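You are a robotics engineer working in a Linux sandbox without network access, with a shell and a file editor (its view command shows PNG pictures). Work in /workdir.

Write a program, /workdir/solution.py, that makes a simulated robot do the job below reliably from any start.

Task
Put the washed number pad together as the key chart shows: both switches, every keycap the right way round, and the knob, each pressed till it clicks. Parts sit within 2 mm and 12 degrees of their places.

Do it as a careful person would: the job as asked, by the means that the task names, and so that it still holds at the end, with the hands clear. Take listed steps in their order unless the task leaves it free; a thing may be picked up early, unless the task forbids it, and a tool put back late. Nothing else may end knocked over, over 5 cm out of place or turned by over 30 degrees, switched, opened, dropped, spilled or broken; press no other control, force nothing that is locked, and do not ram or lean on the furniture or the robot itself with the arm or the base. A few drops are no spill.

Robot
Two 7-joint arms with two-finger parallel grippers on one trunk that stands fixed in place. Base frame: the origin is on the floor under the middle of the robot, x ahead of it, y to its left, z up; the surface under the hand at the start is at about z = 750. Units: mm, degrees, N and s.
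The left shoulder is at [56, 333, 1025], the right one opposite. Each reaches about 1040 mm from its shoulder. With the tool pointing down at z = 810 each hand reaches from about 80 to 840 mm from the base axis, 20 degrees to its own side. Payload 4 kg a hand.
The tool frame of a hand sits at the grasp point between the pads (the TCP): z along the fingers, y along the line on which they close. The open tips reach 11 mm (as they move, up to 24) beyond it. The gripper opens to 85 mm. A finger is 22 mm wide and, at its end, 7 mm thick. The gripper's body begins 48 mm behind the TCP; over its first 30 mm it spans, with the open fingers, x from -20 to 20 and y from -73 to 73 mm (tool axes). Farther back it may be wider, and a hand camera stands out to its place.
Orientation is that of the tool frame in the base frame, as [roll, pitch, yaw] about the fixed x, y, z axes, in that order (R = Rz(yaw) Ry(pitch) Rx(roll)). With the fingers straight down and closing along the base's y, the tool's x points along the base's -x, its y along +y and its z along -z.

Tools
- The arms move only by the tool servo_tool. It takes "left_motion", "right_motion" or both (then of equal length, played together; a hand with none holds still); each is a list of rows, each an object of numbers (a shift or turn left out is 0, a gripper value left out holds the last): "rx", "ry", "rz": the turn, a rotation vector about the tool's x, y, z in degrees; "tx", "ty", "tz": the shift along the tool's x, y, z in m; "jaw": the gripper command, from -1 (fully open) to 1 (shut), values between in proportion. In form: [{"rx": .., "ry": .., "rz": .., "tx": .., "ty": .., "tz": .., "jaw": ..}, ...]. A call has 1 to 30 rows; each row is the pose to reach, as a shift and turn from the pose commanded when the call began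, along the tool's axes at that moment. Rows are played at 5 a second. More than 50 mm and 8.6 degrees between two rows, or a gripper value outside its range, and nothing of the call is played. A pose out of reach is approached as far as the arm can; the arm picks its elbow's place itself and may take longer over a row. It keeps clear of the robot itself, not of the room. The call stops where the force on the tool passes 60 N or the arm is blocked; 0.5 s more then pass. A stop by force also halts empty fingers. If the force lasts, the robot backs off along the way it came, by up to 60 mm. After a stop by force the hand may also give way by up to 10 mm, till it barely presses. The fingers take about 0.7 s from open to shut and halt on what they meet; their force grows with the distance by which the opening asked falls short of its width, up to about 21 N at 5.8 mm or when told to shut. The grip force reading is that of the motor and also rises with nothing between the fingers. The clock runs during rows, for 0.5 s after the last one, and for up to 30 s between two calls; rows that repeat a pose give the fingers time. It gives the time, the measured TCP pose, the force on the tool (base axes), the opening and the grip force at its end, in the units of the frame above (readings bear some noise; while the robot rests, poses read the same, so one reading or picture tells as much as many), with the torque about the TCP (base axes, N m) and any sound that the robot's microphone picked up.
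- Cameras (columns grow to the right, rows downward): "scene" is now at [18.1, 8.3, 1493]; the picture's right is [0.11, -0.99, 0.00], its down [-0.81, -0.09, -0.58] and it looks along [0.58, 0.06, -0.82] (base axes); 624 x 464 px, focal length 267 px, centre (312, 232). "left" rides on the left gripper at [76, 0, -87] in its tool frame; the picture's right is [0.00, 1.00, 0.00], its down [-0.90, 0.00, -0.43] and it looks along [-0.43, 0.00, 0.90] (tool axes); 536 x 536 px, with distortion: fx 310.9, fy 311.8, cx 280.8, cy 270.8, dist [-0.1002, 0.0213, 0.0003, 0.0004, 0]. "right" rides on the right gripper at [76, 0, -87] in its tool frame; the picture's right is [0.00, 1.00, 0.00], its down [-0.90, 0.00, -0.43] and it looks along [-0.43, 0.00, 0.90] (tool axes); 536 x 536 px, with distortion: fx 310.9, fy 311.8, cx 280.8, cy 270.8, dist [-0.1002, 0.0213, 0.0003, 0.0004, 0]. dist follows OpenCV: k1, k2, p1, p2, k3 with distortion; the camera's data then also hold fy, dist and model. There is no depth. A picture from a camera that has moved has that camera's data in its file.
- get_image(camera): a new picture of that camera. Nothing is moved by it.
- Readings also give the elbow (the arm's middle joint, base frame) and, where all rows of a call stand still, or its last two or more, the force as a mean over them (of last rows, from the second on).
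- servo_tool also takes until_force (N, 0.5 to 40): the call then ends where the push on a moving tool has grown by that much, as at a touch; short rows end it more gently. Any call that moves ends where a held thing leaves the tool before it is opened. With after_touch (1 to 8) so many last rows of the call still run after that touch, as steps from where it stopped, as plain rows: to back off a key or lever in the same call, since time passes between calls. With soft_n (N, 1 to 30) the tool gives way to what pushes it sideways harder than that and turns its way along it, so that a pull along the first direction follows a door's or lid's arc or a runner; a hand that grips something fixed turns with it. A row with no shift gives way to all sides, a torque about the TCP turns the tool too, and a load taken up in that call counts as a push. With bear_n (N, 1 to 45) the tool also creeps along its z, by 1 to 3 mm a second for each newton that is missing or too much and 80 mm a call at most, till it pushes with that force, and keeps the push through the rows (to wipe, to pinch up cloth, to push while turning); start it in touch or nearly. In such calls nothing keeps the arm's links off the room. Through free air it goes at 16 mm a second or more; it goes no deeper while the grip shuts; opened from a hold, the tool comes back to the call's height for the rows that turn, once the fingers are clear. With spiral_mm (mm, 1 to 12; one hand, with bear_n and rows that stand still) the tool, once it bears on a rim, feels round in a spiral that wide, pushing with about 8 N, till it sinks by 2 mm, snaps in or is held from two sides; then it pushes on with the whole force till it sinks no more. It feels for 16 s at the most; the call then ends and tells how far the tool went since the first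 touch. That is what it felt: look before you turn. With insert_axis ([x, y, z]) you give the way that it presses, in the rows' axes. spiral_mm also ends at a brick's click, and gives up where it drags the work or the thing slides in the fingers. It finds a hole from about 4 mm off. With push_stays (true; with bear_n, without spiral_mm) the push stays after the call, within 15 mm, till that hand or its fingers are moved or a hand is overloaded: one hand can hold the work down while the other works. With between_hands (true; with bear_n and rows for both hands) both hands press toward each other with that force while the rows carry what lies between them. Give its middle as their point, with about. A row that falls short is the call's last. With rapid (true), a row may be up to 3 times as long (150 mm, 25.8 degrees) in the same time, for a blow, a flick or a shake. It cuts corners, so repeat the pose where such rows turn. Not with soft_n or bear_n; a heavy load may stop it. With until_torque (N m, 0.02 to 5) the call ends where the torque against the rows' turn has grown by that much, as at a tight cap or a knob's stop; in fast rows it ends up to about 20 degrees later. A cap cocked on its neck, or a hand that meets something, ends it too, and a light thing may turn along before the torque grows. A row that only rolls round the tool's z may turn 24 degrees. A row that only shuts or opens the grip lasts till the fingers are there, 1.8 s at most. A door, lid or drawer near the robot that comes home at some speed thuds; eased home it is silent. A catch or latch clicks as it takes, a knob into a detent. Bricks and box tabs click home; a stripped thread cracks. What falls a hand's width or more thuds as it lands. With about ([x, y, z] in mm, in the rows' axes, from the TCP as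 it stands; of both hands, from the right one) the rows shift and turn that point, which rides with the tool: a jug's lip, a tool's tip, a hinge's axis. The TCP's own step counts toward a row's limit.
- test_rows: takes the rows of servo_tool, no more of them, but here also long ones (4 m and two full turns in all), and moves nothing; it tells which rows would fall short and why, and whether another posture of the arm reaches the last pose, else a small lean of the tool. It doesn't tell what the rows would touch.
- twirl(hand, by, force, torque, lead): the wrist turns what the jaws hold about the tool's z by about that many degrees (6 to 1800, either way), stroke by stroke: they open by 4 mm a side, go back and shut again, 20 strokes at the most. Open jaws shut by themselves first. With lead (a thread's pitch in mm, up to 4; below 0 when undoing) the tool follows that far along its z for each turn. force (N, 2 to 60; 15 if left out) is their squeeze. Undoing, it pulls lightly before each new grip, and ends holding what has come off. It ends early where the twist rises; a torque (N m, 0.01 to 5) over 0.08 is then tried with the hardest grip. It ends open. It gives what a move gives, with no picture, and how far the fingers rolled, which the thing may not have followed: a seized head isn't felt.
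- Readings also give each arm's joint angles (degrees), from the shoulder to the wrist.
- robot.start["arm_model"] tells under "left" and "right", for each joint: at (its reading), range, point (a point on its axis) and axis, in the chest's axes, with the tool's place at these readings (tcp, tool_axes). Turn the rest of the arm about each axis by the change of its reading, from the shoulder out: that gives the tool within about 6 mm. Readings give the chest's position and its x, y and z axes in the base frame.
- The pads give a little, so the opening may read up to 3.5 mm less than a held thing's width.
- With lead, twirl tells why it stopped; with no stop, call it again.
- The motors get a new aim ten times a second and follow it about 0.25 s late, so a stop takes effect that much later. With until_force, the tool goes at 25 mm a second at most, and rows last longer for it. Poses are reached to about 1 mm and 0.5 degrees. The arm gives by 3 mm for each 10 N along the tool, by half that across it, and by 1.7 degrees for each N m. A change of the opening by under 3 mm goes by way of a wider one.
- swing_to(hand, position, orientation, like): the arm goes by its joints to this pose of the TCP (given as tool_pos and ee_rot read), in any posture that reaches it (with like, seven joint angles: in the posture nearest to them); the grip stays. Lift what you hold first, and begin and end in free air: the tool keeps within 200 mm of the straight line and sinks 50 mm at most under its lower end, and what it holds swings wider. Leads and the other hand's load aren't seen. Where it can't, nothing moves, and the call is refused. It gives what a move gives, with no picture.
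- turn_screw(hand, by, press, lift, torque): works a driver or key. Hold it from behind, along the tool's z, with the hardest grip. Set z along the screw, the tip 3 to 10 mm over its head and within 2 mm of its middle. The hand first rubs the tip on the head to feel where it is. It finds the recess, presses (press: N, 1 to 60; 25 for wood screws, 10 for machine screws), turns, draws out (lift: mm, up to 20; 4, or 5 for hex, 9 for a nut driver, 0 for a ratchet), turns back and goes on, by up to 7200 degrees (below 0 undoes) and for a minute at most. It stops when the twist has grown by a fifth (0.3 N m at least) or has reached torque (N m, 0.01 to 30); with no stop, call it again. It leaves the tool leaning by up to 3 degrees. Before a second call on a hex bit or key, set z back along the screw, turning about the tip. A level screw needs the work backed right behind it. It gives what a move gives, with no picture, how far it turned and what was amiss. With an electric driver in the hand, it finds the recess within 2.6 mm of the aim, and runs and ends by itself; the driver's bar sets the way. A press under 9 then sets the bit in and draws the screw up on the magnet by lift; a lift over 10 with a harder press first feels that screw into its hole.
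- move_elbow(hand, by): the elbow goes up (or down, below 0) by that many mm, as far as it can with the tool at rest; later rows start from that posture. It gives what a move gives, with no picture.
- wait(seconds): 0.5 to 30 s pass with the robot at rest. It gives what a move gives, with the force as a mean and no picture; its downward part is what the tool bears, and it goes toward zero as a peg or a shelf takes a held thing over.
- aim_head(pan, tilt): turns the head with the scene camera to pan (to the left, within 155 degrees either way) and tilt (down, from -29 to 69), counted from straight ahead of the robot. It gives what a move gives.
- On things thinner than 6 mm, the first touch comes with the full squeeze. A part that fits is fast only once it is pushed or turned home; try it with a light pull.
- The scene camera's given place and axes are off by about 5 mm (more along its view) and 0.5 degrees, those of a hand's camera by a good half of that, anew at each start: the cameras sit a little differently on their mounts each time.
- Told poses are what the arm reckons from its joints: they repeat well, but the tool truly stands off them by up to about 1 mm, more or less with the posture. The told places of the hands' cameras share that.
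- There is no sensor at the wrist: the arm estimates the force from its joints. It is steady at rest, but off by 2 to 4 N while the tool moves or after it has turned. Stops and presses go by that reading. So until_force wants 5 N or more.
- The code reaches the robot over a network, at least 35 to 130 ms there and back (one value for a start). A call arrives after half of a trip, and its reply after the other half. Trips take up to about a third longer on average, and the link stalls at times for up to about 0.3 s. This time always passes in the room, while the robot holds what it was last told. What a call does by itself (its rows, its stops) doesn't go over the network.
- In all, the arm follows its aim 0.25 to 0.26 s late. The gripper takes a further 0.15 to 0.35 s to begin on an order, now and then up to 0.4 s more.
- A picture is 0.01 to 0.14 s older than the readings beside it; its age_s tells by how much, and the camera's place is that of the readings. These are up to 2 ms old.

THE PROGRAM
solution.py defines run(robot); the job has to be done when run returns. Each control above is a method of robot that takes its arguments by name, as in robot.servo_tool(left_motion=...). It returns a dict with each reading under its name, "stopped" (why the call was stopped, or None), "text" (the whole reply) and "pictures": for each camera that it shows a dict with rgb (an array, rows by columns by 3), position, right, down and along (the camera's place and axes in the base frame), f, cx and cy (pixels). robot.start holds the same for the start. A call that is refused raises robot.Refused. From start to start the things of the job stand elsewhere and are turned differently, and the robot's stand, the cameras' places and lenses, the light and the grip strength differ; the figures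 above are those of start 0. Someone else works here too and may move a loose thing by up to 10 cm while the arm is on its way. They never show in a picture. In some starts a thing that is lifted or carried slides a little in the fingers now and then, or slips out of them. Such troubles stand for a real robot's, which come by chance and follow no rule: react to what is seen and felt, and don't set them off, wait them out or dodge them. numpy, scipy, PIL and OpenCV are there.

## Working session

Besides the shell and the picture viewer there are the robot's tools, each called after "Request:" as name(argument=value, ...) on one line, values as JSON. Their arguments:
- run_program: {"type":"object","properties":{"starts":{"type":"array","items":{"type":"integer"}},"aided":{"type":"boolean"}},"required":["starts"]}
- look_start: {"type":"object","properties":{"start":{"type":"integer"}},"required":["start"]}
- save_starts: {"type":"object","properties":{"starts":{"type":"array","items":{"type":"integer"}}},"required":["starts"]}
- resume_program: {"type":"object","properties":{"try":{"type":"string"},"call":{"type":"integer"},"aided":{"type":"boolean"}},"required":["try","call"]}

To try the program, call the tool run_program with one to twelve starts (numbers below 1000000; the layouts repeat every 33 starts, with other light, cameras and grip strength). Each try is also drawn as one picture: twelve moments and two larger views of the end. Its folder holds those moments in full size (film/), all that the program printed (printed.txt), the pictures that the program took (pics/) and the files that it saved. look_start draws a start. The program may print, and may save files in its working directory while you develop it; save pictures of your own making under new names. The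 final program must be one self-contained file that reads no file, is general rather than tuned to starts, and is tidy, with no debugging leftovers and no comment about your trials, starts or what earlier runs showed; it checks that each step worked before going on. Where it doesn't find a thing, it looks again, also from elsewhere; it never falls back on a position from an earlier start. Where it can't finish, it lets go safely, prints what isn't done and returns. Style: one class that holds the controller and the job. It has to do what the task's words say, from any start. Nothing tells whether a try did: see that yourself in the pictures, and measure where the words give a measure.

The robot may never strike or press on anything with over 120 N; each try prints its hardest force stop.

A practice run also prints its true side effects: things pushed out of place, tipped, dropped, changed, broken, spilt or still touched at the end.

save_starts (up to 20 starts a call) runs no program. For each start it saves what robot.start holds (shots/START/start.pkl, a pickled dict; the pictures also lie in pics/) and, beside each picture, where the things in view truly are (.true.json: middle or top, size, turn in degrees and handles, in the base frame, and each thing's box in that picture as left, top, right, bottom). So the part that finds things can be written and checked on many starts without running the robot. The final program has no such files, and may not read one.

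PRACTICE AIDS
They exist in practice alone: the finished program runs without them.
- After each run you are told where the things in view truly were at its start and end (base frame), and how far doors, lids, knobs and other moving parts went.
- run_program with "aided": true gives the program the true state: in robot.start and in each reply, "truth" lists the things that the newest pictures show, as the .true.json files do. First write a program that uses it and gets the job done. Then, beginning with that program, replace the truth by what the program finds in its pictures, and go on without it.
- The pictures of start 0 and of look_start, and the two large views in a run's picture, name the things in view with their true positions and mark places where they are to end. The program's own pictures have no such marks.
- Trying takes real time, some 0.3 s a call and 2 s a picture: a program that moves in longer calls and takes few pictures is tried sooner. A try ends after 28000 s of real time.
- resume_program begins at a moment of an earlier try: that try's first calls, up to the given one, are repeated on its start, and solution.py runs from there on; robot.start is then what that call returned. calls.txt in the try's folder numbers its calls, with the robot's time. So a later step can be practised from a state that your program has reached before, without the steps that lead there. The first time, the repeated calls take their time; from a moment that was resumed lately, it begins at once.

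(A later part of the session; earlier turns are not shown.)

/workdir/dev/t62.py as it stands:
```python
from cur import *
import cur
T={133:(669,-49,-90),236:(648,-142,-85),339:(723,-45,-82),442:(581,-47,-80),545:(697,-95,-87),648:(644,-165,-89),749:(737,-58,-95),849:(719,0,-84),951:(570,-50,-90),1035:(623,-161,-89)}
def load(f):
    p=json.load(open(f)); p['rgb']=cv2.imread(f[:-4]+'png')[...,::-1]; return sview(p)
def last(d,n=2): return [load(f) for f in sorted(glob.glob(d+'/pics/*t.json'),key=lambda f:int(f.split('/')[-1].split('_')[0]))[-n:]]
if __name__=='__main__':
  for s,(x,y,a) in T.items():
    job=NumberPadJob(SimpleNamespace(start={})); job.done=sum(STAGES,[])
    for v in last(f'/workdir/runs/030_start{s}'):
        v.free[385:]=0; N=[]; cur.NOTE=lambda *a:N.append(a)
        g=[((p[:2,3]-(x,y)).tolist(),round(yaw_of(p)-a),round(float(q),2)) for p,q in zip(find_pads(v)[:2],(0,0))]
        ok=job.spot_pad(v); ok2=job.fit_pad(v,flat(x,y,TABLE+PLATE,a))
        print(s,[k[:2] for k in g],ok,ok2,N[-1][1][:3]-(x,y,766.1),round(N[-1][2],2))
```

View /workdir/v/b.png

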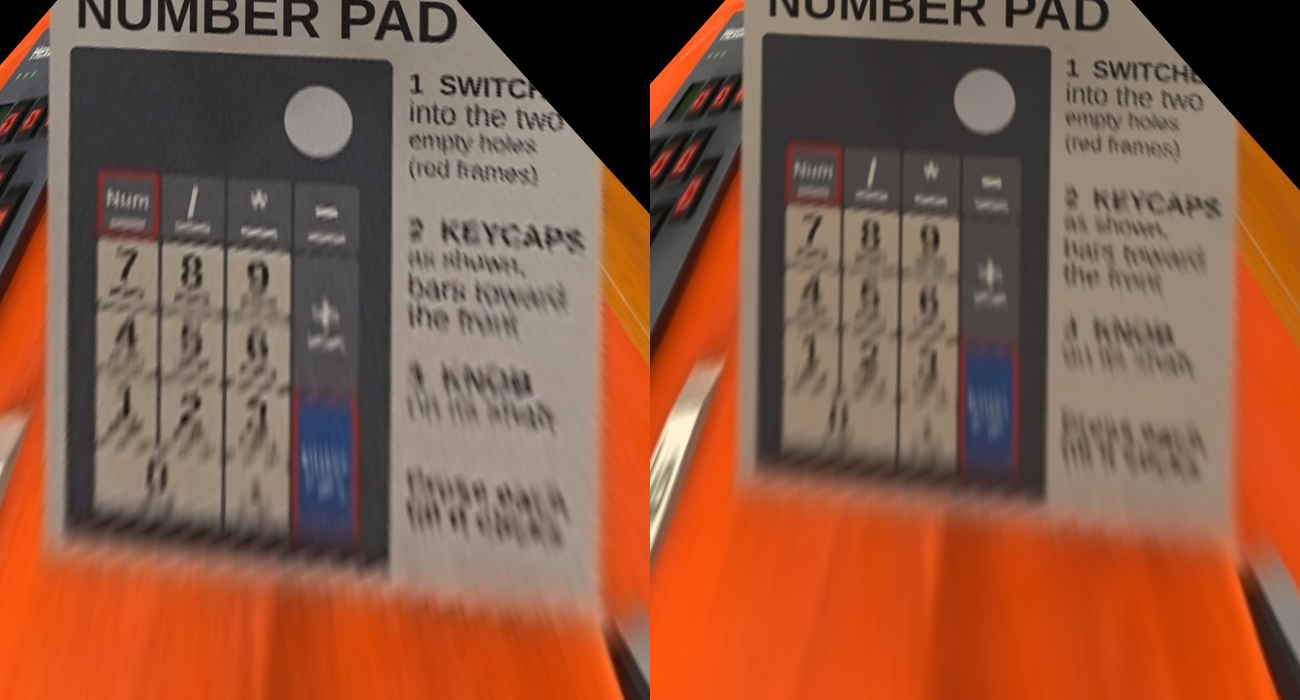

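View /workdir/v/a.png

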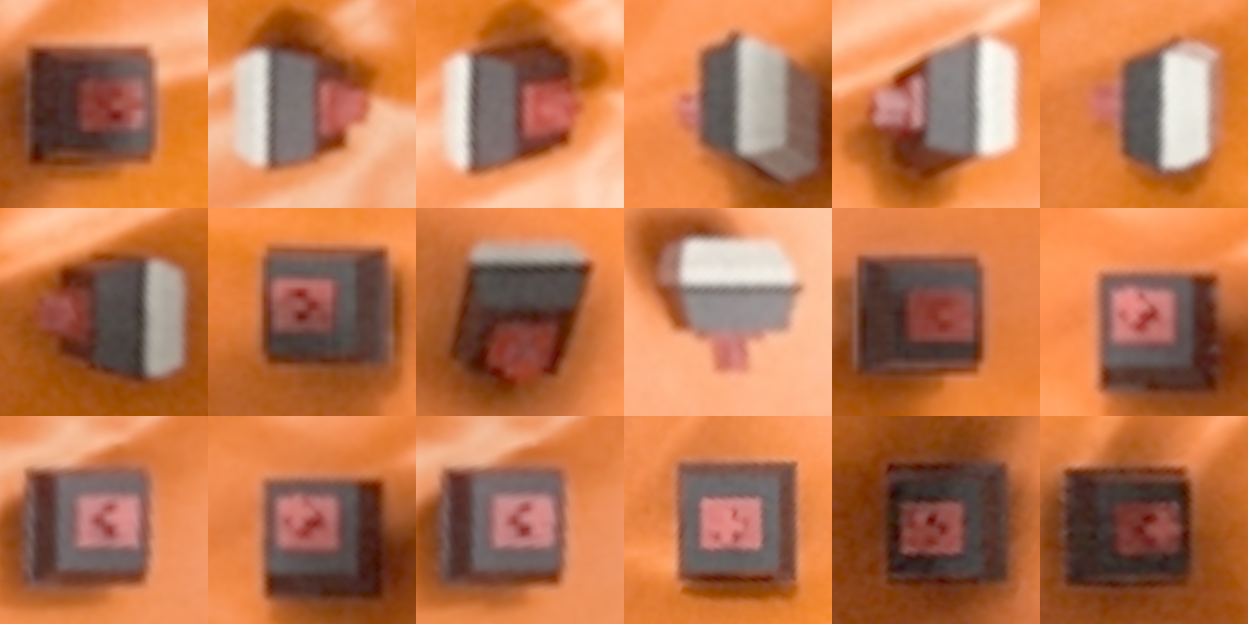

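Request:
run_program(starts=[6630,6664,6675,6713,6755,6789,6824,6859,6881,6916,6942,6984], aided=false)

```text
start 6630: the program ran to its end; ended at 563 s after 470 calls; force stops 0; side effects: none; picture: runs/038_start6630/film.png
truly, at the start (base frame, mm): number pad middle [572.0, -149.0, 763.0], turned -89.0 degrees; loose key switch middle [557.0, -256.0, 758.0], turned -103.0 degrees; loose key switch middle [459.0, -159.0, 758.0], turned -79.0 degrees; lock keycap middle [488.0, -22.0, 755.0], turned 158.0 degrees; divide keycap middle [570.0, 173.0, 755.0], turned -48.0 degrees; times keycap middle [403.0, -198.0, 755.0], turned -150.0 degrees; minus keycap middle [610.0, -66.0, 755.0], turned 29.0 degrees; seven keycap middle [548.0, -28.0, 755.0], turned -114.0 degrees; eight keycap middle [420.0, -7.0, 755.0], turned 38.0 degrees; nine keycap middle [498.0, -225.0, 755.0], turned 167.0 degrees; plus keycap middle [439.0, -327.0, 755.0], turned -92.0 degrees; four keycap middle [448.0, -63.0, 755.0], turned -22.0 degrees; five keycap middle [700.0, -177.0, 755.0], turned 1.0 degrees; six keycap middle [507.0, 26.0, 755.0], turned 80.0 degrees; one keycap middle [485.0, -290.0, 755.0], turned 175.0 degrees; two keycap middle [462.0, -113.0, 755.0], turned -89.0 degrees
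truly, at the end (base frame, mm): number pad middle [572.0, -149.0, 763.0], turned -89.0 degrees; loose key switch middle [597.0, -120.0, 769.0], turned -90.0 degrees; loose key switch middle [532.0, -178.0, 769.0], turned -89.0 degrees; lock keycap middle [597.0, -120.0, 778.0], turned -90.0 degrees; divide keycap middle [598.0, -139.0, 778.0], turned -89.0 degrees; times keycap middle [598.0, -158.0, 778.0], turned -89.0 degrees; minus keycap middle [598.0, -177.0, 778.0], turned -89.0 degrees; seven keycap middle [578.0, -120.0, 778.0], turned -89.0 degrees; eight keycap middle [579.0, -139.0, 778.0], turned -89.0 degrees; nine keycap middle [579.0, -158.0, 778.0], turned -90.0 degrees; plus keycap middle [570.0, -177.0, 778.0], turned -89.0 degrees; four keycap middle [559.0, -120.0, 778.0], turned -89.0 degrees; six keycap middle [560.0, -158.0, 778.0], turned -89.0 degrees; one keycap middle [540.0, -120.0, 778.0], turned -90.0 degrees; two keycap middle [541.0, -139.0, 778.0], turned -90.0 degrees; three keycap middle [541.0, -159.0, 778.0], turned -91.0 degrees
All parts have clicked home.

start 6664: the program ran to its end; ended at 564 s after 483 calls; force stops 0; side effects: none; picture: runs/038_start6664/film.png
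truly, at the start (base frame, mm): number pad middle [555.0, -104.0, 763.0], turned -92.0 degrees; loose key switch middle [659.0, -177.0, 758.0], turned -56.0 degrees; loose key switch middle [459.0, -161.0, 758.0], turned -91.0 degrees; lock keycap middle [645.0, -5.0, 755.0], turned -166.0 degrees; divide keycap middle [525.0, 96.0, 755.0], turned 114.0 degrees; times keycap middle [419.0, -230.0, 755.0], turned 27.0 degrees; minus keycap middle [595.0, 4.0, 755.0], turned -126.0 degrees; seven keycap middle [454.0, -60.0, 755.0], turned -106.0 degrees; eight keycap middle [465.0, 82.0, 755.0], turned -120.0 degrees; nine keycap middle [463.0, -197.0, 755.0], turned -139.0 degrees; plus keycap middle [473.0, -296.0, 755.0], turned -68.0 degrees; four keycap middle [431.0, 3.0, 755.0], turned -109.0 degrees; five keycap middle [647.0, -225.0, 755.0], turned 157.0 degrees; six keycap middle [532.0, -21.0, 755.0], turned -122.0 degrees; one keycap middle [533.0, -196.0, 755.0], turned 159.0 degrees; two keycap middle [492.0, 24.0, 755.0], turned -53.0 degrees
truly, at the end (base frame, mm): number pad middle [555.0, -104.0, 763.0], turned -92.0 degrees; loose key switch middle [581.0, -76.0, 769.0], turned -92.0 degrees; lock keycap middle [581.0, -76.0, 778.0], turned -92.0 degrees; divide keycap middle [581.0, -95.0, 778.0], turned -92.0 degrees; times keycap middle [580.0, -114.0, 778.0], turned -93.0 degrees; minus keycap middle [580.0, -133.0, 778.0], turned -91.0 degrees; seven keycap middle [562.0, -75.0, 778.0], turned -91.0 degrees; eight keycap middle [562.0, -94.0, 778.0], turned -93.0 degrees; nine keycap middle [561.0, -113.0, 778.0], turned -92.0 degrees; plus keycap middle [551.0, -132.0, 778.0], turned -91.0 degrees; four keycap middle [543.0, -75.0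, 778.0], turned -92.0 degrees; five keycap middle [543.0, -94.0, 778.0], turned -91.0 degrees; six keycap middle [542.0, -113.0, 778.0], turned -92.0 degrees; one keycap middle [524.0, -74.0, 778.0], turned -91.0 degrees; two keycap middle [524.0, -93.0, 778.0], turned -92.0 degrees; three keycap middle [523.0, -112.0, 778.0], turned -92.0 degrees
Setback: not gripped
All parts have clicked home.

start 6675: the program ran to its end; ended at 680 s after 518 calls; force stops 0; side effects: none; picture: runs/038_start6675/film.png
truly, at the start (base frame, mm): number pad middle [725.0, -47.0, 763.0], turned -83.0 degrees; loose key switch middle [800.0, -141.0, 758.0], turned -62.0 degrees; loose key switch middle [607.0, -191.0, 758.0], turned -98.0 degrees; lock keycap middle [609.0, 36.0, 755.0], turned 18.0 degrees; divide keycap middle [654.0, 144.0, 755.0], turned -131.0 degrees; times keycap middle [600.0, -153.0, 755.0], turned 173.0 degrees; minus keycap middle [843.0, -52.0, 755.0], turned -70.0 degrees; seven keycap middle [620.0, -13.0, 755.0], turned 126.0 degrees; eight keycap middle [642.0, 196.0, 755.0], turned 161.0 degrees; nine keycap middle [651.0, -151.0, 755.0], turned -171.0 degrees; plus keycap middle [584.0, -237.0, 755.0], turned -149.0 degrees; four keycap middle [563.0, 76.0, 755.0], turned -98.0 degrees; five keycap middle [744.0, -142.0, 755.0], turned -75.0 degrees; six keycap middle [813.0, 55.0, 755.0], turned -102.0 degrees; one keycap middle [702.0, -160.0, 755.0], turned -172.0 degrees; two keycap middle [751.0, 72.0, 755.0], turned 4.0 degrees
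truly, at the end (base frame, mm): number pad middle [726.0, -47.0, 763.0], turned -82.0 degrees; lock keycap middle [747.0, -15.0, 778.0], turned -83.0 degrees; divide keycap middle [750.0, -34.0, 778.0], turned -81.0 degrees; times keycap middle [752.0, -53.0, 778.0], turned -83.0 degrees; minus keycap middle [755.0, -72.0, 778.0], turned -83.0 degrees; seven keycap middle [728.0, -18.0, 778.0], turned -82.0 degrees; eight keycap middle [731.0, -37.0, 778.0], turned -82.0 degrees; nine keycap middle [733.0, -55.0, 778.0], turned -83.0 degrees; plus keycap middle [726.0, -76.0, 778.0], turned -82.0 degrees; four keycap middle [709.0, -20.0, 778.0], turned -83.0 degrees; five keycap middle [712.0, -39.0, 778.0], turned -83.0 degrees; six keycap middle [714.0, -58.0, 778.0], turned -82.0 degrees; one keycap middle [690.0, -23.0, 778.0], turned -82.0 degrees; two keycap middle [693.0, -42.0, 778.0], turned -81.0 degrees; three keycap middle [695.0, -60.0, 778.0], turned -82.0 degrees; enter keycap middle [689.0, -81.0, 778.0], turned -83.0 degrees
Setback: not where it was seen
Setback: not where it was seen
All parts have clicked home.

start 6713: the program ran to its end; ended at 682 s after 541 calls; force stops 0; side effects: none; picture: runs/038_start6713/film.png
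truly, at the start (base frame, mm): number pad middle [719.0, 54.0, 763.0], turned -86.0 degrees; loose key switch middle [766.0, -64.0, 758.0], turned 67.0 degrees; loose key switch middle [562.0, -143.0, 758.0], turned -23.0 degrees; lock keycap middle [797.0, 201.0, 755.0], turned 169.0 degrees; divide keycap middle [665.0, 246.0, 755.0], turned -107.0 degrees; times keycap middle [575.0, -69.0, 755.0], turned -164.0 degrees; minus keycap middle [730.0, 135.0, 755.0], turned -52.0 degrees; seven keycap middle [620.0, 146.0, 755.0], turned 24.0 degrees; eight keycap middle [574.0, 167.0, 755.0], turned 14.0 degrees; nine keycap middle [591.0, -15.0, 755.0], turned -179.0 degrees; plus keycap middle [585.0, -205.0, 755.0], turned -142.0 degrees; four keycap middle [629.0, 206.0, 755.0], turned -85.0 degrees; five keycap middle [884.0, 85.0, 755.0], turned 48.0 degrees; six keycap middle [790.0, 132.0, 755.0], turned -98.0 degrees; one keycap middle [686.0, -80.0, 755.0], turned -135.0 degrees; two keycap middle [740.0, 203.0, 755.0], turned -155.0 degrees
truly, at the end (base frame, mm): number pad middle [719.0, 54.0, 763.0], turned -86.0 degrees; lock keycap middle [742.0, 84.0, 778.0], turned -86.0 degrees; divide keycap middle [744.0, 65.0, 778.0], turned -86.0 degrees; times keycap middle [745.0, 46.0, 778.0], turned -85.0 degrees; minus keycap middle [746.0, 27.0, 778.0], turned -86.0 degrees; seven keycap middle [723.0, 83.0, 778.0], turned -85.0 degrees; eight keycap middle [725.0, 64.0, 778.0], turned -86.0 degrees; nine keycap middle [726.0, 45.0, 778.0], turned -87.0 degrees; plus keycap middle [718.0, 25.0, 778.0], turned -85.0 degrees; four keycap middle [704.0, 81.0, 778.0], turned -86.0 degrees; five keycap middle [706.0, 62.0, 778.0], turned -87.0 degrees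; six keycap middle [707.0, 43.0, 778.0], turned -86.0 degrees; one keycap middle [685.0, 80.0, 778.0], turned -86.0 degrees; two keycap middle [687.0, 61.0, 778.0], turned -86.0 degrees; three keycap middle [688.0, 42.0, 778.0], turned -86.0 degrees; enter keycap middle [680.0, 22.0, 778.0], turned -87.0 degrees
Setback: lost on the way
Setback: lost on the way
All parts have clicked home.

start 6755: the program ran to its end; ended at 680 s after 548 calls; force stops 0; side effects: none; picture: runs/038_start6755/film.png
truly, at the start (base frame, mm): number pad middle [737.0, -58.0, 763.0], turned -95.0 degrees; loose key switch middle [698.0, -139.0, 758.0], turned -84.0 degrees; loose key switch middle [581.0, -175.0, 758.0], turned -102.0 degrees; lock keycap middle [737.0, 120.0, 755.0], turned 47.0 degrees; divide keycap middle [658.0, 125.0, 755.0], turned -97.0 degrees; times keycap middle [693.0, -191.0, 755.0], turned 151.0 degrees; minus keycap middle [809.0, 66.0, 755.0], turned 141.0 degrees; seven keycap middle [561.0, 55.0, 755.0], turned -88.0 degrees; eight keycap middle [592.0, 108.0, 755.0], turned -5.0 degrees; nine keycap middle [589.0, -92.0, 755.0], turned 146.0 degrees; plus keycap middle [597.0, -254.0, 755.0], turned -93.0 degrees; four keycap middle [636.0, 79.0, 755.0], turned -81.0 degrees; five keycap middle [779.0, -161.0, 755.0], turned 131.0 degrees; six keycap middle [688.0, 44.0, 755.0], turned -85.0 degrees; one keycap middle [616.0, -155.0, 755.0], turned -172.0 degrees; two keycap middle [623.0, -47.0, 755.0], turned -105.0 degrees
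truly, at the end (base frame, mm): number pad middle [737.0, -59.0, 763.0], turned -95.0 degrees; lock keycap middle [765.0, -33.0, 778.0], turned -94.0 degrees; divide keycap middle [763.0, -52.0, 778.0], turned -95.0 degrees; times keycap middle [761.0, -71.0, 778.0], turned -96.0 degrees; minus keycap middle [760.0, -90.0, 778.0], turned -96.0 degrees; seven keycap middle [746.0, -31.0, 778.0], turned -94.0 degrees; eight keycap middle [744.0, -50.0, 778.0], turned -95.0 degrees; nine keycap middle [742.0, -69.0, 778.0], turned -96.0 degrees; plus keycap middle [731.0, -87.0, 778.0], turned -95.0 degrees; four keycap middle [727.0, -29.0, 778.0], turned -93.0 degrees; five keycap middle [725.0, -48.0, 778.0], turned -96.0 degrees; six keycap middle [723.0, -67.0, 778.0], turned -95.0 degrees; one keycap middle [708.0, -28.0, 778.0], turned -94.0 degrees; two keycap middle [706.0, -47.0, 778.0], turned -95.0 degrees; three keycap middle [704.0, -66.0, 778.0], turned -94.0 degrees; enter keycap middle [693.0, -84.0, 778.0], turned -95.0 degrees
All parts have clicked home.

start 6789: the program ran to its end; ended at 640 s after 517 calls; force stops 0; side effects: none; picture: runs/038_start6789/film.png
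truly, at the start (base frame, mm): number pad middle [720.0, 0.0, 763.0], turned -84.0 degrees; loose key switch middle [769.0, -88.0, 758.0], turned -61.0 degrees; loose key switch middle [596.0, -139.0, 758.0], turned -127.0 degrees; divide keycap middle [684.0, 227.0, 755.0], turned -89.0 degrees; times keycap middle [591.0, -56.0, 755.0], turned 146.0 degrees; minus keycap middle [804.0, 112.0, 755.0], turned -138.0 degrees; seven keycap middle [564.0, 15.0, 755.0], turned 85.0 degrees; eight keycap middle [634.0, 238.0, 755.0], turned 44.0 degrees; nine keycap middle [596.0, -102.0, 755.0], turned -169.0 degrees; plus keycap middle [601.0, -202.0, 755.0], turned -92.0 degrees; four keycap middle [702.0, 93.0, 755.0], turned -104.0 degrees; five keycap middle [722.0, -84.0, 755.0], turned -148.0 degrees; six keycap middle [650.0, 133.0, 755.0], turned -28.0 degrees; one keycap middle [643.0, -136.0, 755.0], turned -172.0 degrees; two keycap middle [611.0, 126.0, 755.0], turned -97.0 degrees; three keycap middle [759.0, 271.0, 755.0], turned -23.0 degrees
truly, at the end (base frame, mm): number pad middle [720.0, 0.0, 763.0], turned -84.0 degrees; lock keycap middle [742.0, 31.0, 778.0], turned -82.0 degrees; divide keycap middle [744.0, 12.0, 778.0], turned -84.0 degrees; times keycap middle [746.0, -7.0, 778.0], turned -84.0 degrees; minus keycap middle [748.0, -26.0, 778.0], turned -83.0 degrees; seven keycap middle [723.0, 29.0, 778.0], turned -83.0 degrees; eight keycap middle [725.0, 10.0, 778.0], turned -84.0 degrees; nine keycap middle [727.0, -9.0, 778.0], turned -83.0 degrees; plus keycap middle [720.0, -29.0, 778.0], turned -83.0 degrees; four keycap middle [704.0, 27.0, 778.0], turned -84.0 degrees; five keycap middle [706.0, 8.0, 778.0], turned -86.0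 degrees; six keycap middle [708.0, -11.0, 778.0], turned -84.0 degrees; one keycap middle [685.0, 25.0, 778.0], turned -84.0 degrees; two keycap middle [687.0, 6.0, 778.0], turned -84.0 degrees; three keycap middle [689.0, -13.0, 778.0], turned -85.0 degrees; enter keycap middle [682.0, -33.0, 778.0], turned -84.0 degrees
Setback: not where it was seen
Setback: not gripped
All parts have clicked home.

start 6824: the program ran to its end; ended at 611 s after 485 calls; force stops 0; side effects: none; picture: runs/038_start6824/film.png
truly, at the start (base frame, mm): number pad middle [739.0, -140.0, 763.0], turned -90.0 degrees; loose key switch middle [636.0, -203.0, 758.0], turned -77.0 degrees; loose key switch middle [581.0, -250.0, 758.0], turned -94.0 degrees; lock keycap middle [783.0, -39.0, 755.0], turned -151.0 degrees; divide keycap middle [594.0, 34.0, 755.0], turned -54.0 degrees; times keycap middle [597.0, -176.0, 755.0], turned -121.0 degrees; minus keycap middle [743.0, -55.0, 755.0], turned -55.0 degrees; seven keycap middle [567.0, -60.0, 755.0], turned -115.0 degrees; eight keycap middle [646.0, 61.0, 755.0], turned 26.0 degrees; nine keycap middle [634.0, -241.0, 755.0], turned 167.0 degrees; plus keycap middle [558.0, -336.0, 755.0], turned -13.0 degrees; four keycap middle [574.0, -16.0, 755.0], turned -117.0 degrees; five keycap middle [711.0, -258.0, 755.0], turned -72.0 degrees; six keycap middle [617.0, -66.0, 755.0], turned -82.0 degrees; one keycap middle [617.0, -283.0, 755.0], turned 159.0 degrees; two keycap middle [704.0, -3.0, 755.0], turned 131.0 degrees
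truly, at the end (base frame, mm): number pad middle [739.0, -140.0, 763.0], turned -90.0 degrees; times keycap middle [764.0, -150.0, 778.0], turned -88.0 degrees; nine keycap middle [745.0, -150.0, 778.0], turned -90.0 degrees; plus keycap middle [736.0, -169.0, 778.0], turned -89.0 degrees; five keycap middle [726.0, -131.0, 778.0], turned -90.0 degrees; one keycap middle [707.0, -112.0, 778.0], turned -91.0 degrees; three keycap middle [707.0, -150.0, 778.0], turned -89.0 degrees; enter keycap middle [698.0, -169.0, 778.0], turned -90.0 degrees; zero keycap middle [688.0, -121.0, 778.0], turned -90.0 degrees; point keycap middle [688.0, -150.0, 778.0], turned -90.0 degrees; key chart middle [743.0, -436.0, 865.0], turned -89.0 degrees
Setback: not gripped
All parts have clicked home.

start 6859: the program ran to its end; ended at 914 s after 633 calls; force stops 0; side effects: none; picture: runs/038_start6859/film.png
truly, at the start (base frame, mm): number pad middle [715.0, 52.0, 763.0], turned -90.0 degrees; loose key switch middle [592.0, -2.0, 758.0], turned -103.0 degrees; loose key switch middle [638.0, -75.0, 758.0], turned -119.0 degrees; lock keycap middle [611.0, 80.0, 755.0], turned -176.0 degrees; divide keycap middle [715.0, 154.0, 755.0], turned -73.0 degrees; times keycap middle [522.0, -31.0, 755.0], turned -63.0 degrees; minus keycap middle [671.0, 152.0, 755.0], turned -175.0 degrees; seven keycap middle [539.0, 112.0, 755.0], turned 157.0 degrees; eight keycap middle [629.0, 279.0, 755.0], turned -10.0 degrees; nine keycap middle [680.0, -56.0, 755.0], turned 168.0 degrees; plus keycap middle [572.0, -129.0, 755.0], turned -73.0 degrees; four keycap middle [514.0, 164.0, 755.0], turned -102.0 degrees; five keycap middle [738.0, -71.0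, 755.0], turned 41.0 degrees; six keycap middle [642.0, 215.0, 755.0], turned -121.0 degrees; one keycap middle [537.0, -85.0, 755.0], turned 176.0 degrees; two keycap middle [597.0, 141.0, 755.0], turned 146.0 degrees
truly, at the end (base frame, mm): number pad middle [715.0, 52.0, 763.0], turned -90.0 degrees; lock keycap middle [741.0, 81.0, 778.0], turned -89.0 degrees; divide keycap middle [741.0, 62.0, 778.0], turned -89.0 degrees; times keycap middle [741.0, 43.0, 778.0], turned -90.0 degrees; minus keycap middle [741.0, 24.0, 778.0], turned -90.0 degrees; seven keycap middle [722.0, 81.0, 778.0], turned -90.0 degrees; eight keycap middle [722.0, 62.0, 778.0], turned -90.0 degrees; nine keycap middle [722.0, 43.0, 778.0], turned -90.0 degrees; plus keycap middle [712.0, 24.0, 778.0], turned -90.0 degrees; four keycap middle [703.0, 81.0, 778.0], turned -90.0 degrees; five keycap middle [703.0, 62.0, 778.0], turned -91.0 degrees; six keycap middle [703.0, 43.0, 778.0], turned -90.0 degrees; one keycap middle [684.0, 81.0, 778.0], turned -90.0 degrees; two keycap middle [684.0, 62.0, 778.0], turned -90.0 degrees; three keycap middle [684.0, 43.0, 778.0], turned -90.0 degrees; enter keycap middle [674.0, 24.0, 778.0], turned -90.0 degrees
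truly, parts that move: silver laptop lid turns from 0 (shut) to 130 (open) degrees: -0 at the start, -0 to -0 on the way, -0 at the end; bit case lid turns from 0 (shut) to 180 (open) degrees: 180 at the start, 180 to 180 on the way, 180 at the end
Setback: not found
Setback: not where it was seen
All parts have clicked home.

start 6881: the program ran to its end; ended at 589 s after 502 calls; force stops 0; side effects: none; picture: runs/038_start6881/film.png
truly, at the start (base frame, mm): number pad middle [697.0, -95.0, 763.0], turned -87.0 degrees; loose key switch middle [657.0, -170.0, 758.0], turned -78.0 degrees; loose key switch middle [515.0, -226.0, 758.0], turned -79.0 degrees; lock keycap middle [587.0, -79.0, 755.0], turned 35.0 degrees; divide keycap middle [713.0, 27.0, 755.0], turned 124.0 degrees; times keycap middle [534.0, -180.0, 755.0], turned -60.0 degrees; minus keycap middle [642.0, -15.0, 755.0], turned -120.0 degrees; seven keycap middle [522.0, -118.0, 755.0], turned -84.0 degrees; eight keycap middle [555.0, 85.0, 755.0], turned -10.0 degrees; nine keycap middle [644.0, -240.0, 755.0], turned -169.0 degrees; plus keycap middle [555.0, -317.0, 755.0], turned -79.0 degrees; four keycap middle [519.0, 43.0, 755.0], turned -79.0 degrees; five keycap middle [722.0, -182.0, 755.0], turned 137.0 degrees; six keycap middle [755.0, 17.0, 755.0], turned 13.0 degrees; one keycap middle [712.0, -241.0, 755.0], turned -166.0 degrees; two keycap middle [560.0, 24.0, 755.0], turned -51.0 degrees
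truly, at the end (base frame, mm): number pad middle [697.0, -95.0, 763.0], turned -87.0 degrees; loose key switch middle [721.0, -66.0, 769.0], turned -87.0 degrees; lock keycap middle [721.0, -66.0, 778.0], turned -88.0 degrees; times keycap middle [723.0, -104.0, 778.0], turned -88.0 degrees; minus keycap middle [724.0, -123.0, 778.0], turned -88.0 degrees; nine keycap middle [704.0, -105.0, 778.0], turned -89.0 degrees; plus keycap middle [695.0, -124.0, 778.0], turned -87.0 degrees; five keycap middle [684.0, -86.0, 778.0], turned -86.0 degrees; six keycap middle [685.0, -105.0, 778.0], turned -88.0 degrees; one keycap middle [664.0, -68.0, 778.0], turned -87.0 degrees; two keycap middle [665.0, -87.0, 778.0], turned -87.0 degrees; three keycap middle [666.0, -106.0, 778.0], turned -89.0 degrees; enter keycap middle [657.0, -126.0, 778.0], turned -87.0 degrees; zero keycap middle [646.0, -79.0, 778.0], turned -89.0 degrees; point keycap middle [647.0, -107.0, 778.0], turned -88.0 degrees; volume knob middle [750.0, -119.0, 776.0], turned -42.0 degrees
All parts have clicked home.

start 6916: the program ran to its end; ended at 644 s after 521 calls; force stops 0; side effects: none; picture: runs/038_start6916/film.png
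truly, at the start (base frame, mm): number pad middle [622.0, -56.0, 763.0], turned -84.0 degrees; loose key switch middle [689.0, -148.0, 758.0], turned -93.0 degrees; loose key switch middle [591.0, -148.0, 758.0], turned -66.0 degrees; lock keycap middle [791.0, -23.0, 755.0], turned 139.0 degrees; divide keycap middle [492.0, 236.0, 755.0], turned -103.0 degrees; times keycap middle [471.0, -174.0, 755.0], turned -175.0 degrees; minus keycap middle [677.0, 65.0, 755.0], turned 24.0 degrees; seven keycap middle [469.0, 31.0, 755.0], turned 120.0 degrees; eight keycap middle [478.0, 79.0, 755.0], turned -144.0 degrees; nine keycap middle [591.0, -198.0, 755.0], turned 170.0 degrees; plus keycap middle [498.0, -239.0, 755.0], turned -81.0 degrees; four keycap middle [552.0, 108.0, 755.0], turned 74.0 degrees; five keycap middle [650.0, -175.0, 755.0], turned -6.0 degrees; six keycap middle [600.0, 58.0, 755.0], turned -3.0 degrees; one keycap middle [538.0, -195.0, 755.0], turned 173.0 degrees; two keycap middle [611.0, 93.0, 755.0], turned -86.0 degrees
truly, at the end (base frame, mm): number pad middle [622.0, -56.0, 763.0], turned -84.0 degrees; loose key switch middle [644.0, -25.0, 769.0], turned -84.0 degrees; lock keycap middle [644.0, -25.0, 778.0], turned -85.0 degrees; divide keycap middle [646.0, -44.0, 778.0], turned -83.0 degrees; times keycap middle [648.0, -63.0, 778.0], turned -85.0 degrees; minus keycap middle [650.0, -81.0, 778.0], turned -85.0 degrees; seven keycap middle [625.0, -27.0, 778.0], turned -85.0 degrees; nine keycap middle [629.0, -65.0, 778.0], turned -78.0 degrees; plus keycap middle [622.0, -85.0, 778.0], turned -84.0 degrees; five keycap middle [608.0, -48.0, 778.0], turned -85.0 degrees; six keycap middle [610.0, -67.0, 778.0], turned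 -85.0 degrees; three keycap middle [592.0, -69.0, 778.0], turned -85.0 degrees; enter keycap middle [584.0, -89.0, 778.0], turned -84.0 degrees; zero keycap middle [570.0, -42.0, 778.0], turned -84.0 degrees; point keycap middle [573.0, -71.0, 778.0], turned -84.0 degrees; volume knob middle [676.0, -76.0, 776.0], turned -94.0 degrees
Setback: not gripped
Setback: not gripped
All parts have clicked home.

start 6942: the program ran to its end; ended at 574 s after 472 calls; force stops 0; side effects: none; picture: runs/038_start6942/film.png
truly, at the start (base frame, mm): number pad middle [623.0, -161.0, 763.0], turned -89.0 degrees; loose key switch middle [633.0, -283.0, 758.0], turned -109.0 degrees; loose key switch middle [473.0, -217.0, 758.0], turned -103.0 degrees; lock keycap middle [710.0, -19.0, 755.0], turned -111.0 degrees; divide keycap middle [643.0, 106.0, 755.0], turned -117.0 degrees; times keycap middle [473.0, -272.0, 755.0], turned -14.0 degrees; minus keycap middle [591.0, -57.0, 755.0], turned 11.0 degrees; seven keycap middle [480.0, -102.0, 755.0], turned 2.0 degrees; eight keycap middle [557.0, 62.0, 755.0], turned 33.0 degrees; nine keycap middle [586.0, -248.0, 755.0], turned -168.0 degrees; plus keycap middle [530.0, -355.0, 755.0], turned 167.0 degrees; four keycap middle [553.0, -8.0, 755.0], turned -121.0 degrees; five keycap middle [757.0, -161.0, 755.0], turned -88.0 degrees; six keycap middle [658.0, -74.0, 755.0], turned -3.0 degrees; one keycap middle [681.0, -243.0, 755.0], turned -163.0 degrees; two keycap middle [652.0, -30.0, 755.0], turned -149.0 degrees
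truly, at the end (base frame, mm): number pad middle [623.0, -161.0, 763.0], turned -89.0 degrees; loose key switch middle [583.0, -191.0, 769.0], turned -88.0 degrees; loose key switch middle [648.0, -132.0, 769.0], turned -89.0 degrees; lock keycap middle [648.0, -132.0, 778.0], turned -89.0 degrees; divide keycap middle [649.0, -151.0, 778.0], turned -90.0 degrees; times keycap middle [649.0, -170.0, 778.0], turned -90.0 degrees; minus keycap middle [649.0, -189.0, 778.0], turned -89.0 degrees; seven keycap middle [629.0, -133.0, 778.0], turned -89.0 degrees; eight keycap middle [629.0, -152.0, 778.0], turned -89.0 degrees; nine keycap middle [630.0, -171.0, 778.0], turned -89.0 degrees; plus keycap middle [621.0, -190.0, 778.0], turned -89.0 degrees; four keycap middle [610.0, -133.0, 778.0], turned -89.0 degrees; six keycap middle [611.0, -171.0, 778.0], turned -88.0 degrees; one keycap middle [591.0, -134.0, 778.0], turned -87.0 degrees; two keycap middle [591.0, -153.0, 778.0], turned -88.0 degrees; three keycap middle [592.0, -172.0, 778.0], turned -88.0 degrees
All parts have clicked home.

start 6984: the program ran to its end; ended at 635 s after 509 calls; force stops 0; side effects: none; picture: runs/038_start6984/film.png
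truly, at the start (base frame, mm): number pad middle [645.0, -165.0, 763.0], turned -89.0 degrees; loose key switch middle [536.0, -181.0, 758.0], turned -61.0 degrees; loose key switch middle [625.0, -284.0, 758.0], turned 13.0 degrees; lock keycap middle [652.0, 10.0, 755.0], turned 170.0 degrees; divide keycap middle [581.0, 122.0, 755.0], turned -56.0 degrees; times keycap middle [490.0, -170.0, 755.0], turned 169.0 degrees; minus keycap middle [658.0, -42.0, 755.0], turned 24.0 degrees; seven keycap middle [469.0, -69.0, 755.0], turned -57.0 degrees; eight keycap middle [601.0, -61.0, 755.0], turned -170.0 degrees; nine keycap middle [508.0, -219.0, 755.0], turned -171.0 degrees; plus keycap middle [474.0, -352.0, 755.0], turned -98.0 degrees; four keycap middle [568.0, 43.0, 755.0], turned -120.0 degrees; five keycap middle [584.0, -281.0, 755.0], turned -75.0 degrees; six keycap middle [547.0, -117.0, 755.0], turned -112.0 degrees; one keycap middle [541.0, -339.0, 755.0], turned -169.0 degrees; two keycap middle [547.0, -4.0, 755.0], turned -76.0 degrees
truly, at the end (base frame, mm): number pad middle [645.0, -165.0, 763.0], turned -89.0 degrees; loose key switch middle [670.0, -136.0, 769.0], turned -90.0 degrees; loose key switch middle [604.0, -195.0, 769.0], turned -89.0 degrees; lock keycap middle [670.0, -136.0, 778.0], turned -90.0 degrees; divide keycap middle [670.0, -156.0, 778.0], turned -88.0 degrees; times keycap middle [670.0, -175.0, 778.0], turned -88.0 degrees; minus keycap middle [671.0, -194.0, 778.0], turned -90.0 degrees; seven keycap middle [651.0, -137.0, 778.0], turned -89.0 degrees; eight keycap middle [651.0, -156.0, 778.0], turned -89.0 degrees; nine keycap middle [651.0, -175.0, 778.0], turned -89.0 degrees; plus keycap middle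 [642.0, -194.0, 778.0], turned -90.0 degrees; four keycap middle [632.0, -137.0, 778.0], turned -88.0 degrees; five keycap middle [632.0, -156.0, 778.0], turned -88.0 degrees; six keycap middle [632.0, -175.0, 778.0], turned -89.0 degrees; one keycap middle [613.0, -137.0, 778.0], turned -89.0 degrees; two keycap middle [613.0, -156.0, 778.0], turned -89.0 degrees
Setback: not where it was seen
Setback: lost on the way
All parts have clicked home.
```

```bash
cd /workdir/dev; export OMP_NUM_THREADS=1; timeout 560 python3 t61.py 038; cd ..; cat runs/03[78]_*/printed.txt | sort | uniq -c; echo "tries with a loss: $(grep -l 'lost on' runs/03[78]_*/printed.txt | wc -l)"; cmp solution.py runs/038_start6984/solution.py && cmp solution.py runs/037_start3303/solution.py && echo same; grep -nE "NOTE|KEEP|truth|open\(|pickle|EXPERIMENT" solution.py; grep -c "fit_part" solution.py
```

```text
038_start6630 [0.11, 0.09] worst cap shift 0.1 mm, turn 1.3 deg; knob shift 0.2, height +0.7
038_start6664 [0.06, 0.06] worst cap shift 0.1 mm, turn 1.7 deg; knob shift 0.2, height +0.7
038_start6675 [0.06, 0.04] worst cap shift 0.2 mm, turn 1.6 deg; knob shift 0.2, height +0.7
038_start6713 [0.07, 0.04] worst cap shift 0.2 mm, turn 2.1 deg; knob shift 0.2, height +1.0
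038_start6755 [0.04, 0.04] worst cap shift 0.2 mm, turn 1.9 deg; knob shift 0.2, height +1.0
038_start6789 [0.06, 0.03] worst cap shift 0.2 mm, turn 1.4 deg; knob shift 0.2, height +0.6
038_start6824 [0.1, 0.08] worst cap shift 0.2 mm, turn 2.5 deg; knob shift 0.3, height +0.8
038_start6859 [0.23, 0.09] worst cap shift 0.3 mm, turn 1.3 deg; knob shift 0.2, height +1.0
038_start6881 [0.1, 0.08] worst cap shift 0.2 mm, turn 1.7 deg; knob shift 0.2, height +0.8
038_start6916 [0.08, 0.07] worst cap shift 0.1 mm, turn 4.8 deg; knob shift 0.3, height +0.5
038_start6942 [0.07, 0.07] worst cap shift 0.1 mm, turn 1.5 deg; knob shift 0.2, height +0.9
038_start6984 [0.12, 0.1] worst cap shift 0.2 mm, turn 1.3 deg; knob shift 0.2, height +0.7
     24 All parts have clicked home.
      7 Setback: lost on the way
      1 Setback: not found
      9 Setback: not gripped
      8 Setback: not where it was seen
tries with a loss: 5
same
3
```

View /workdir/v/a.png

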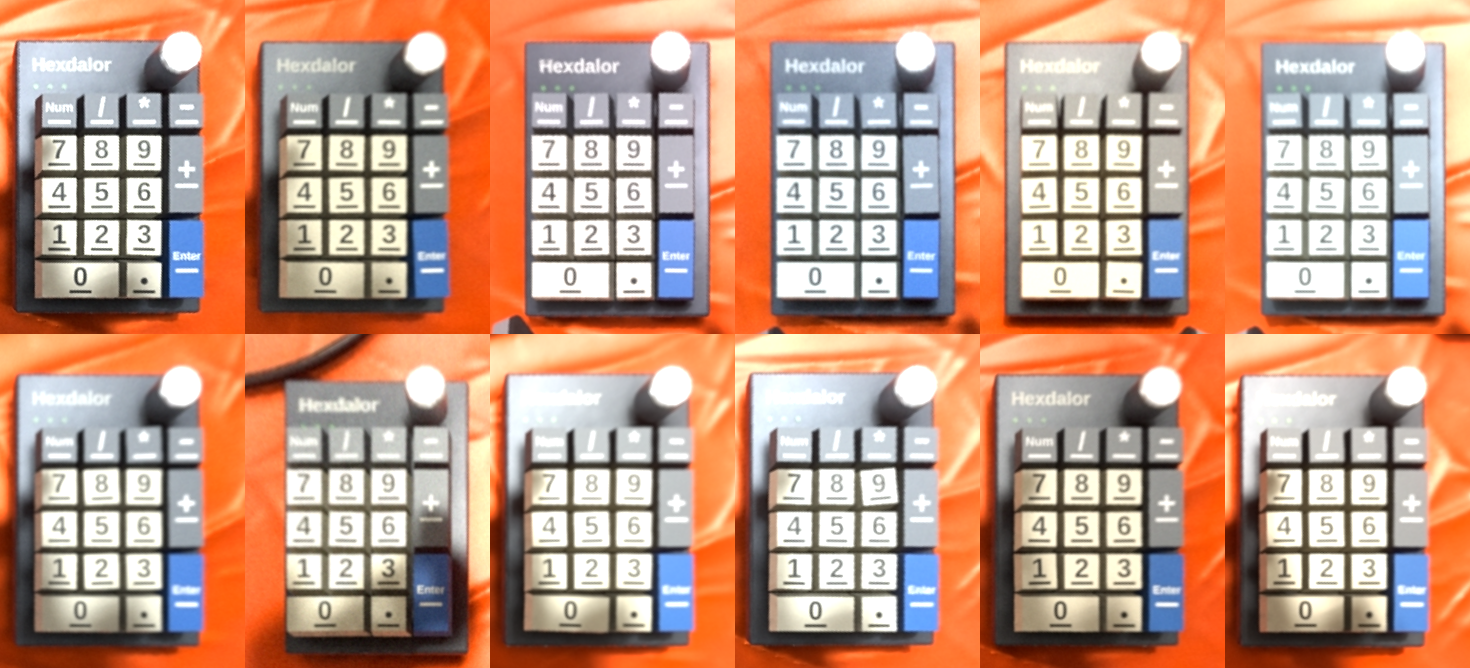

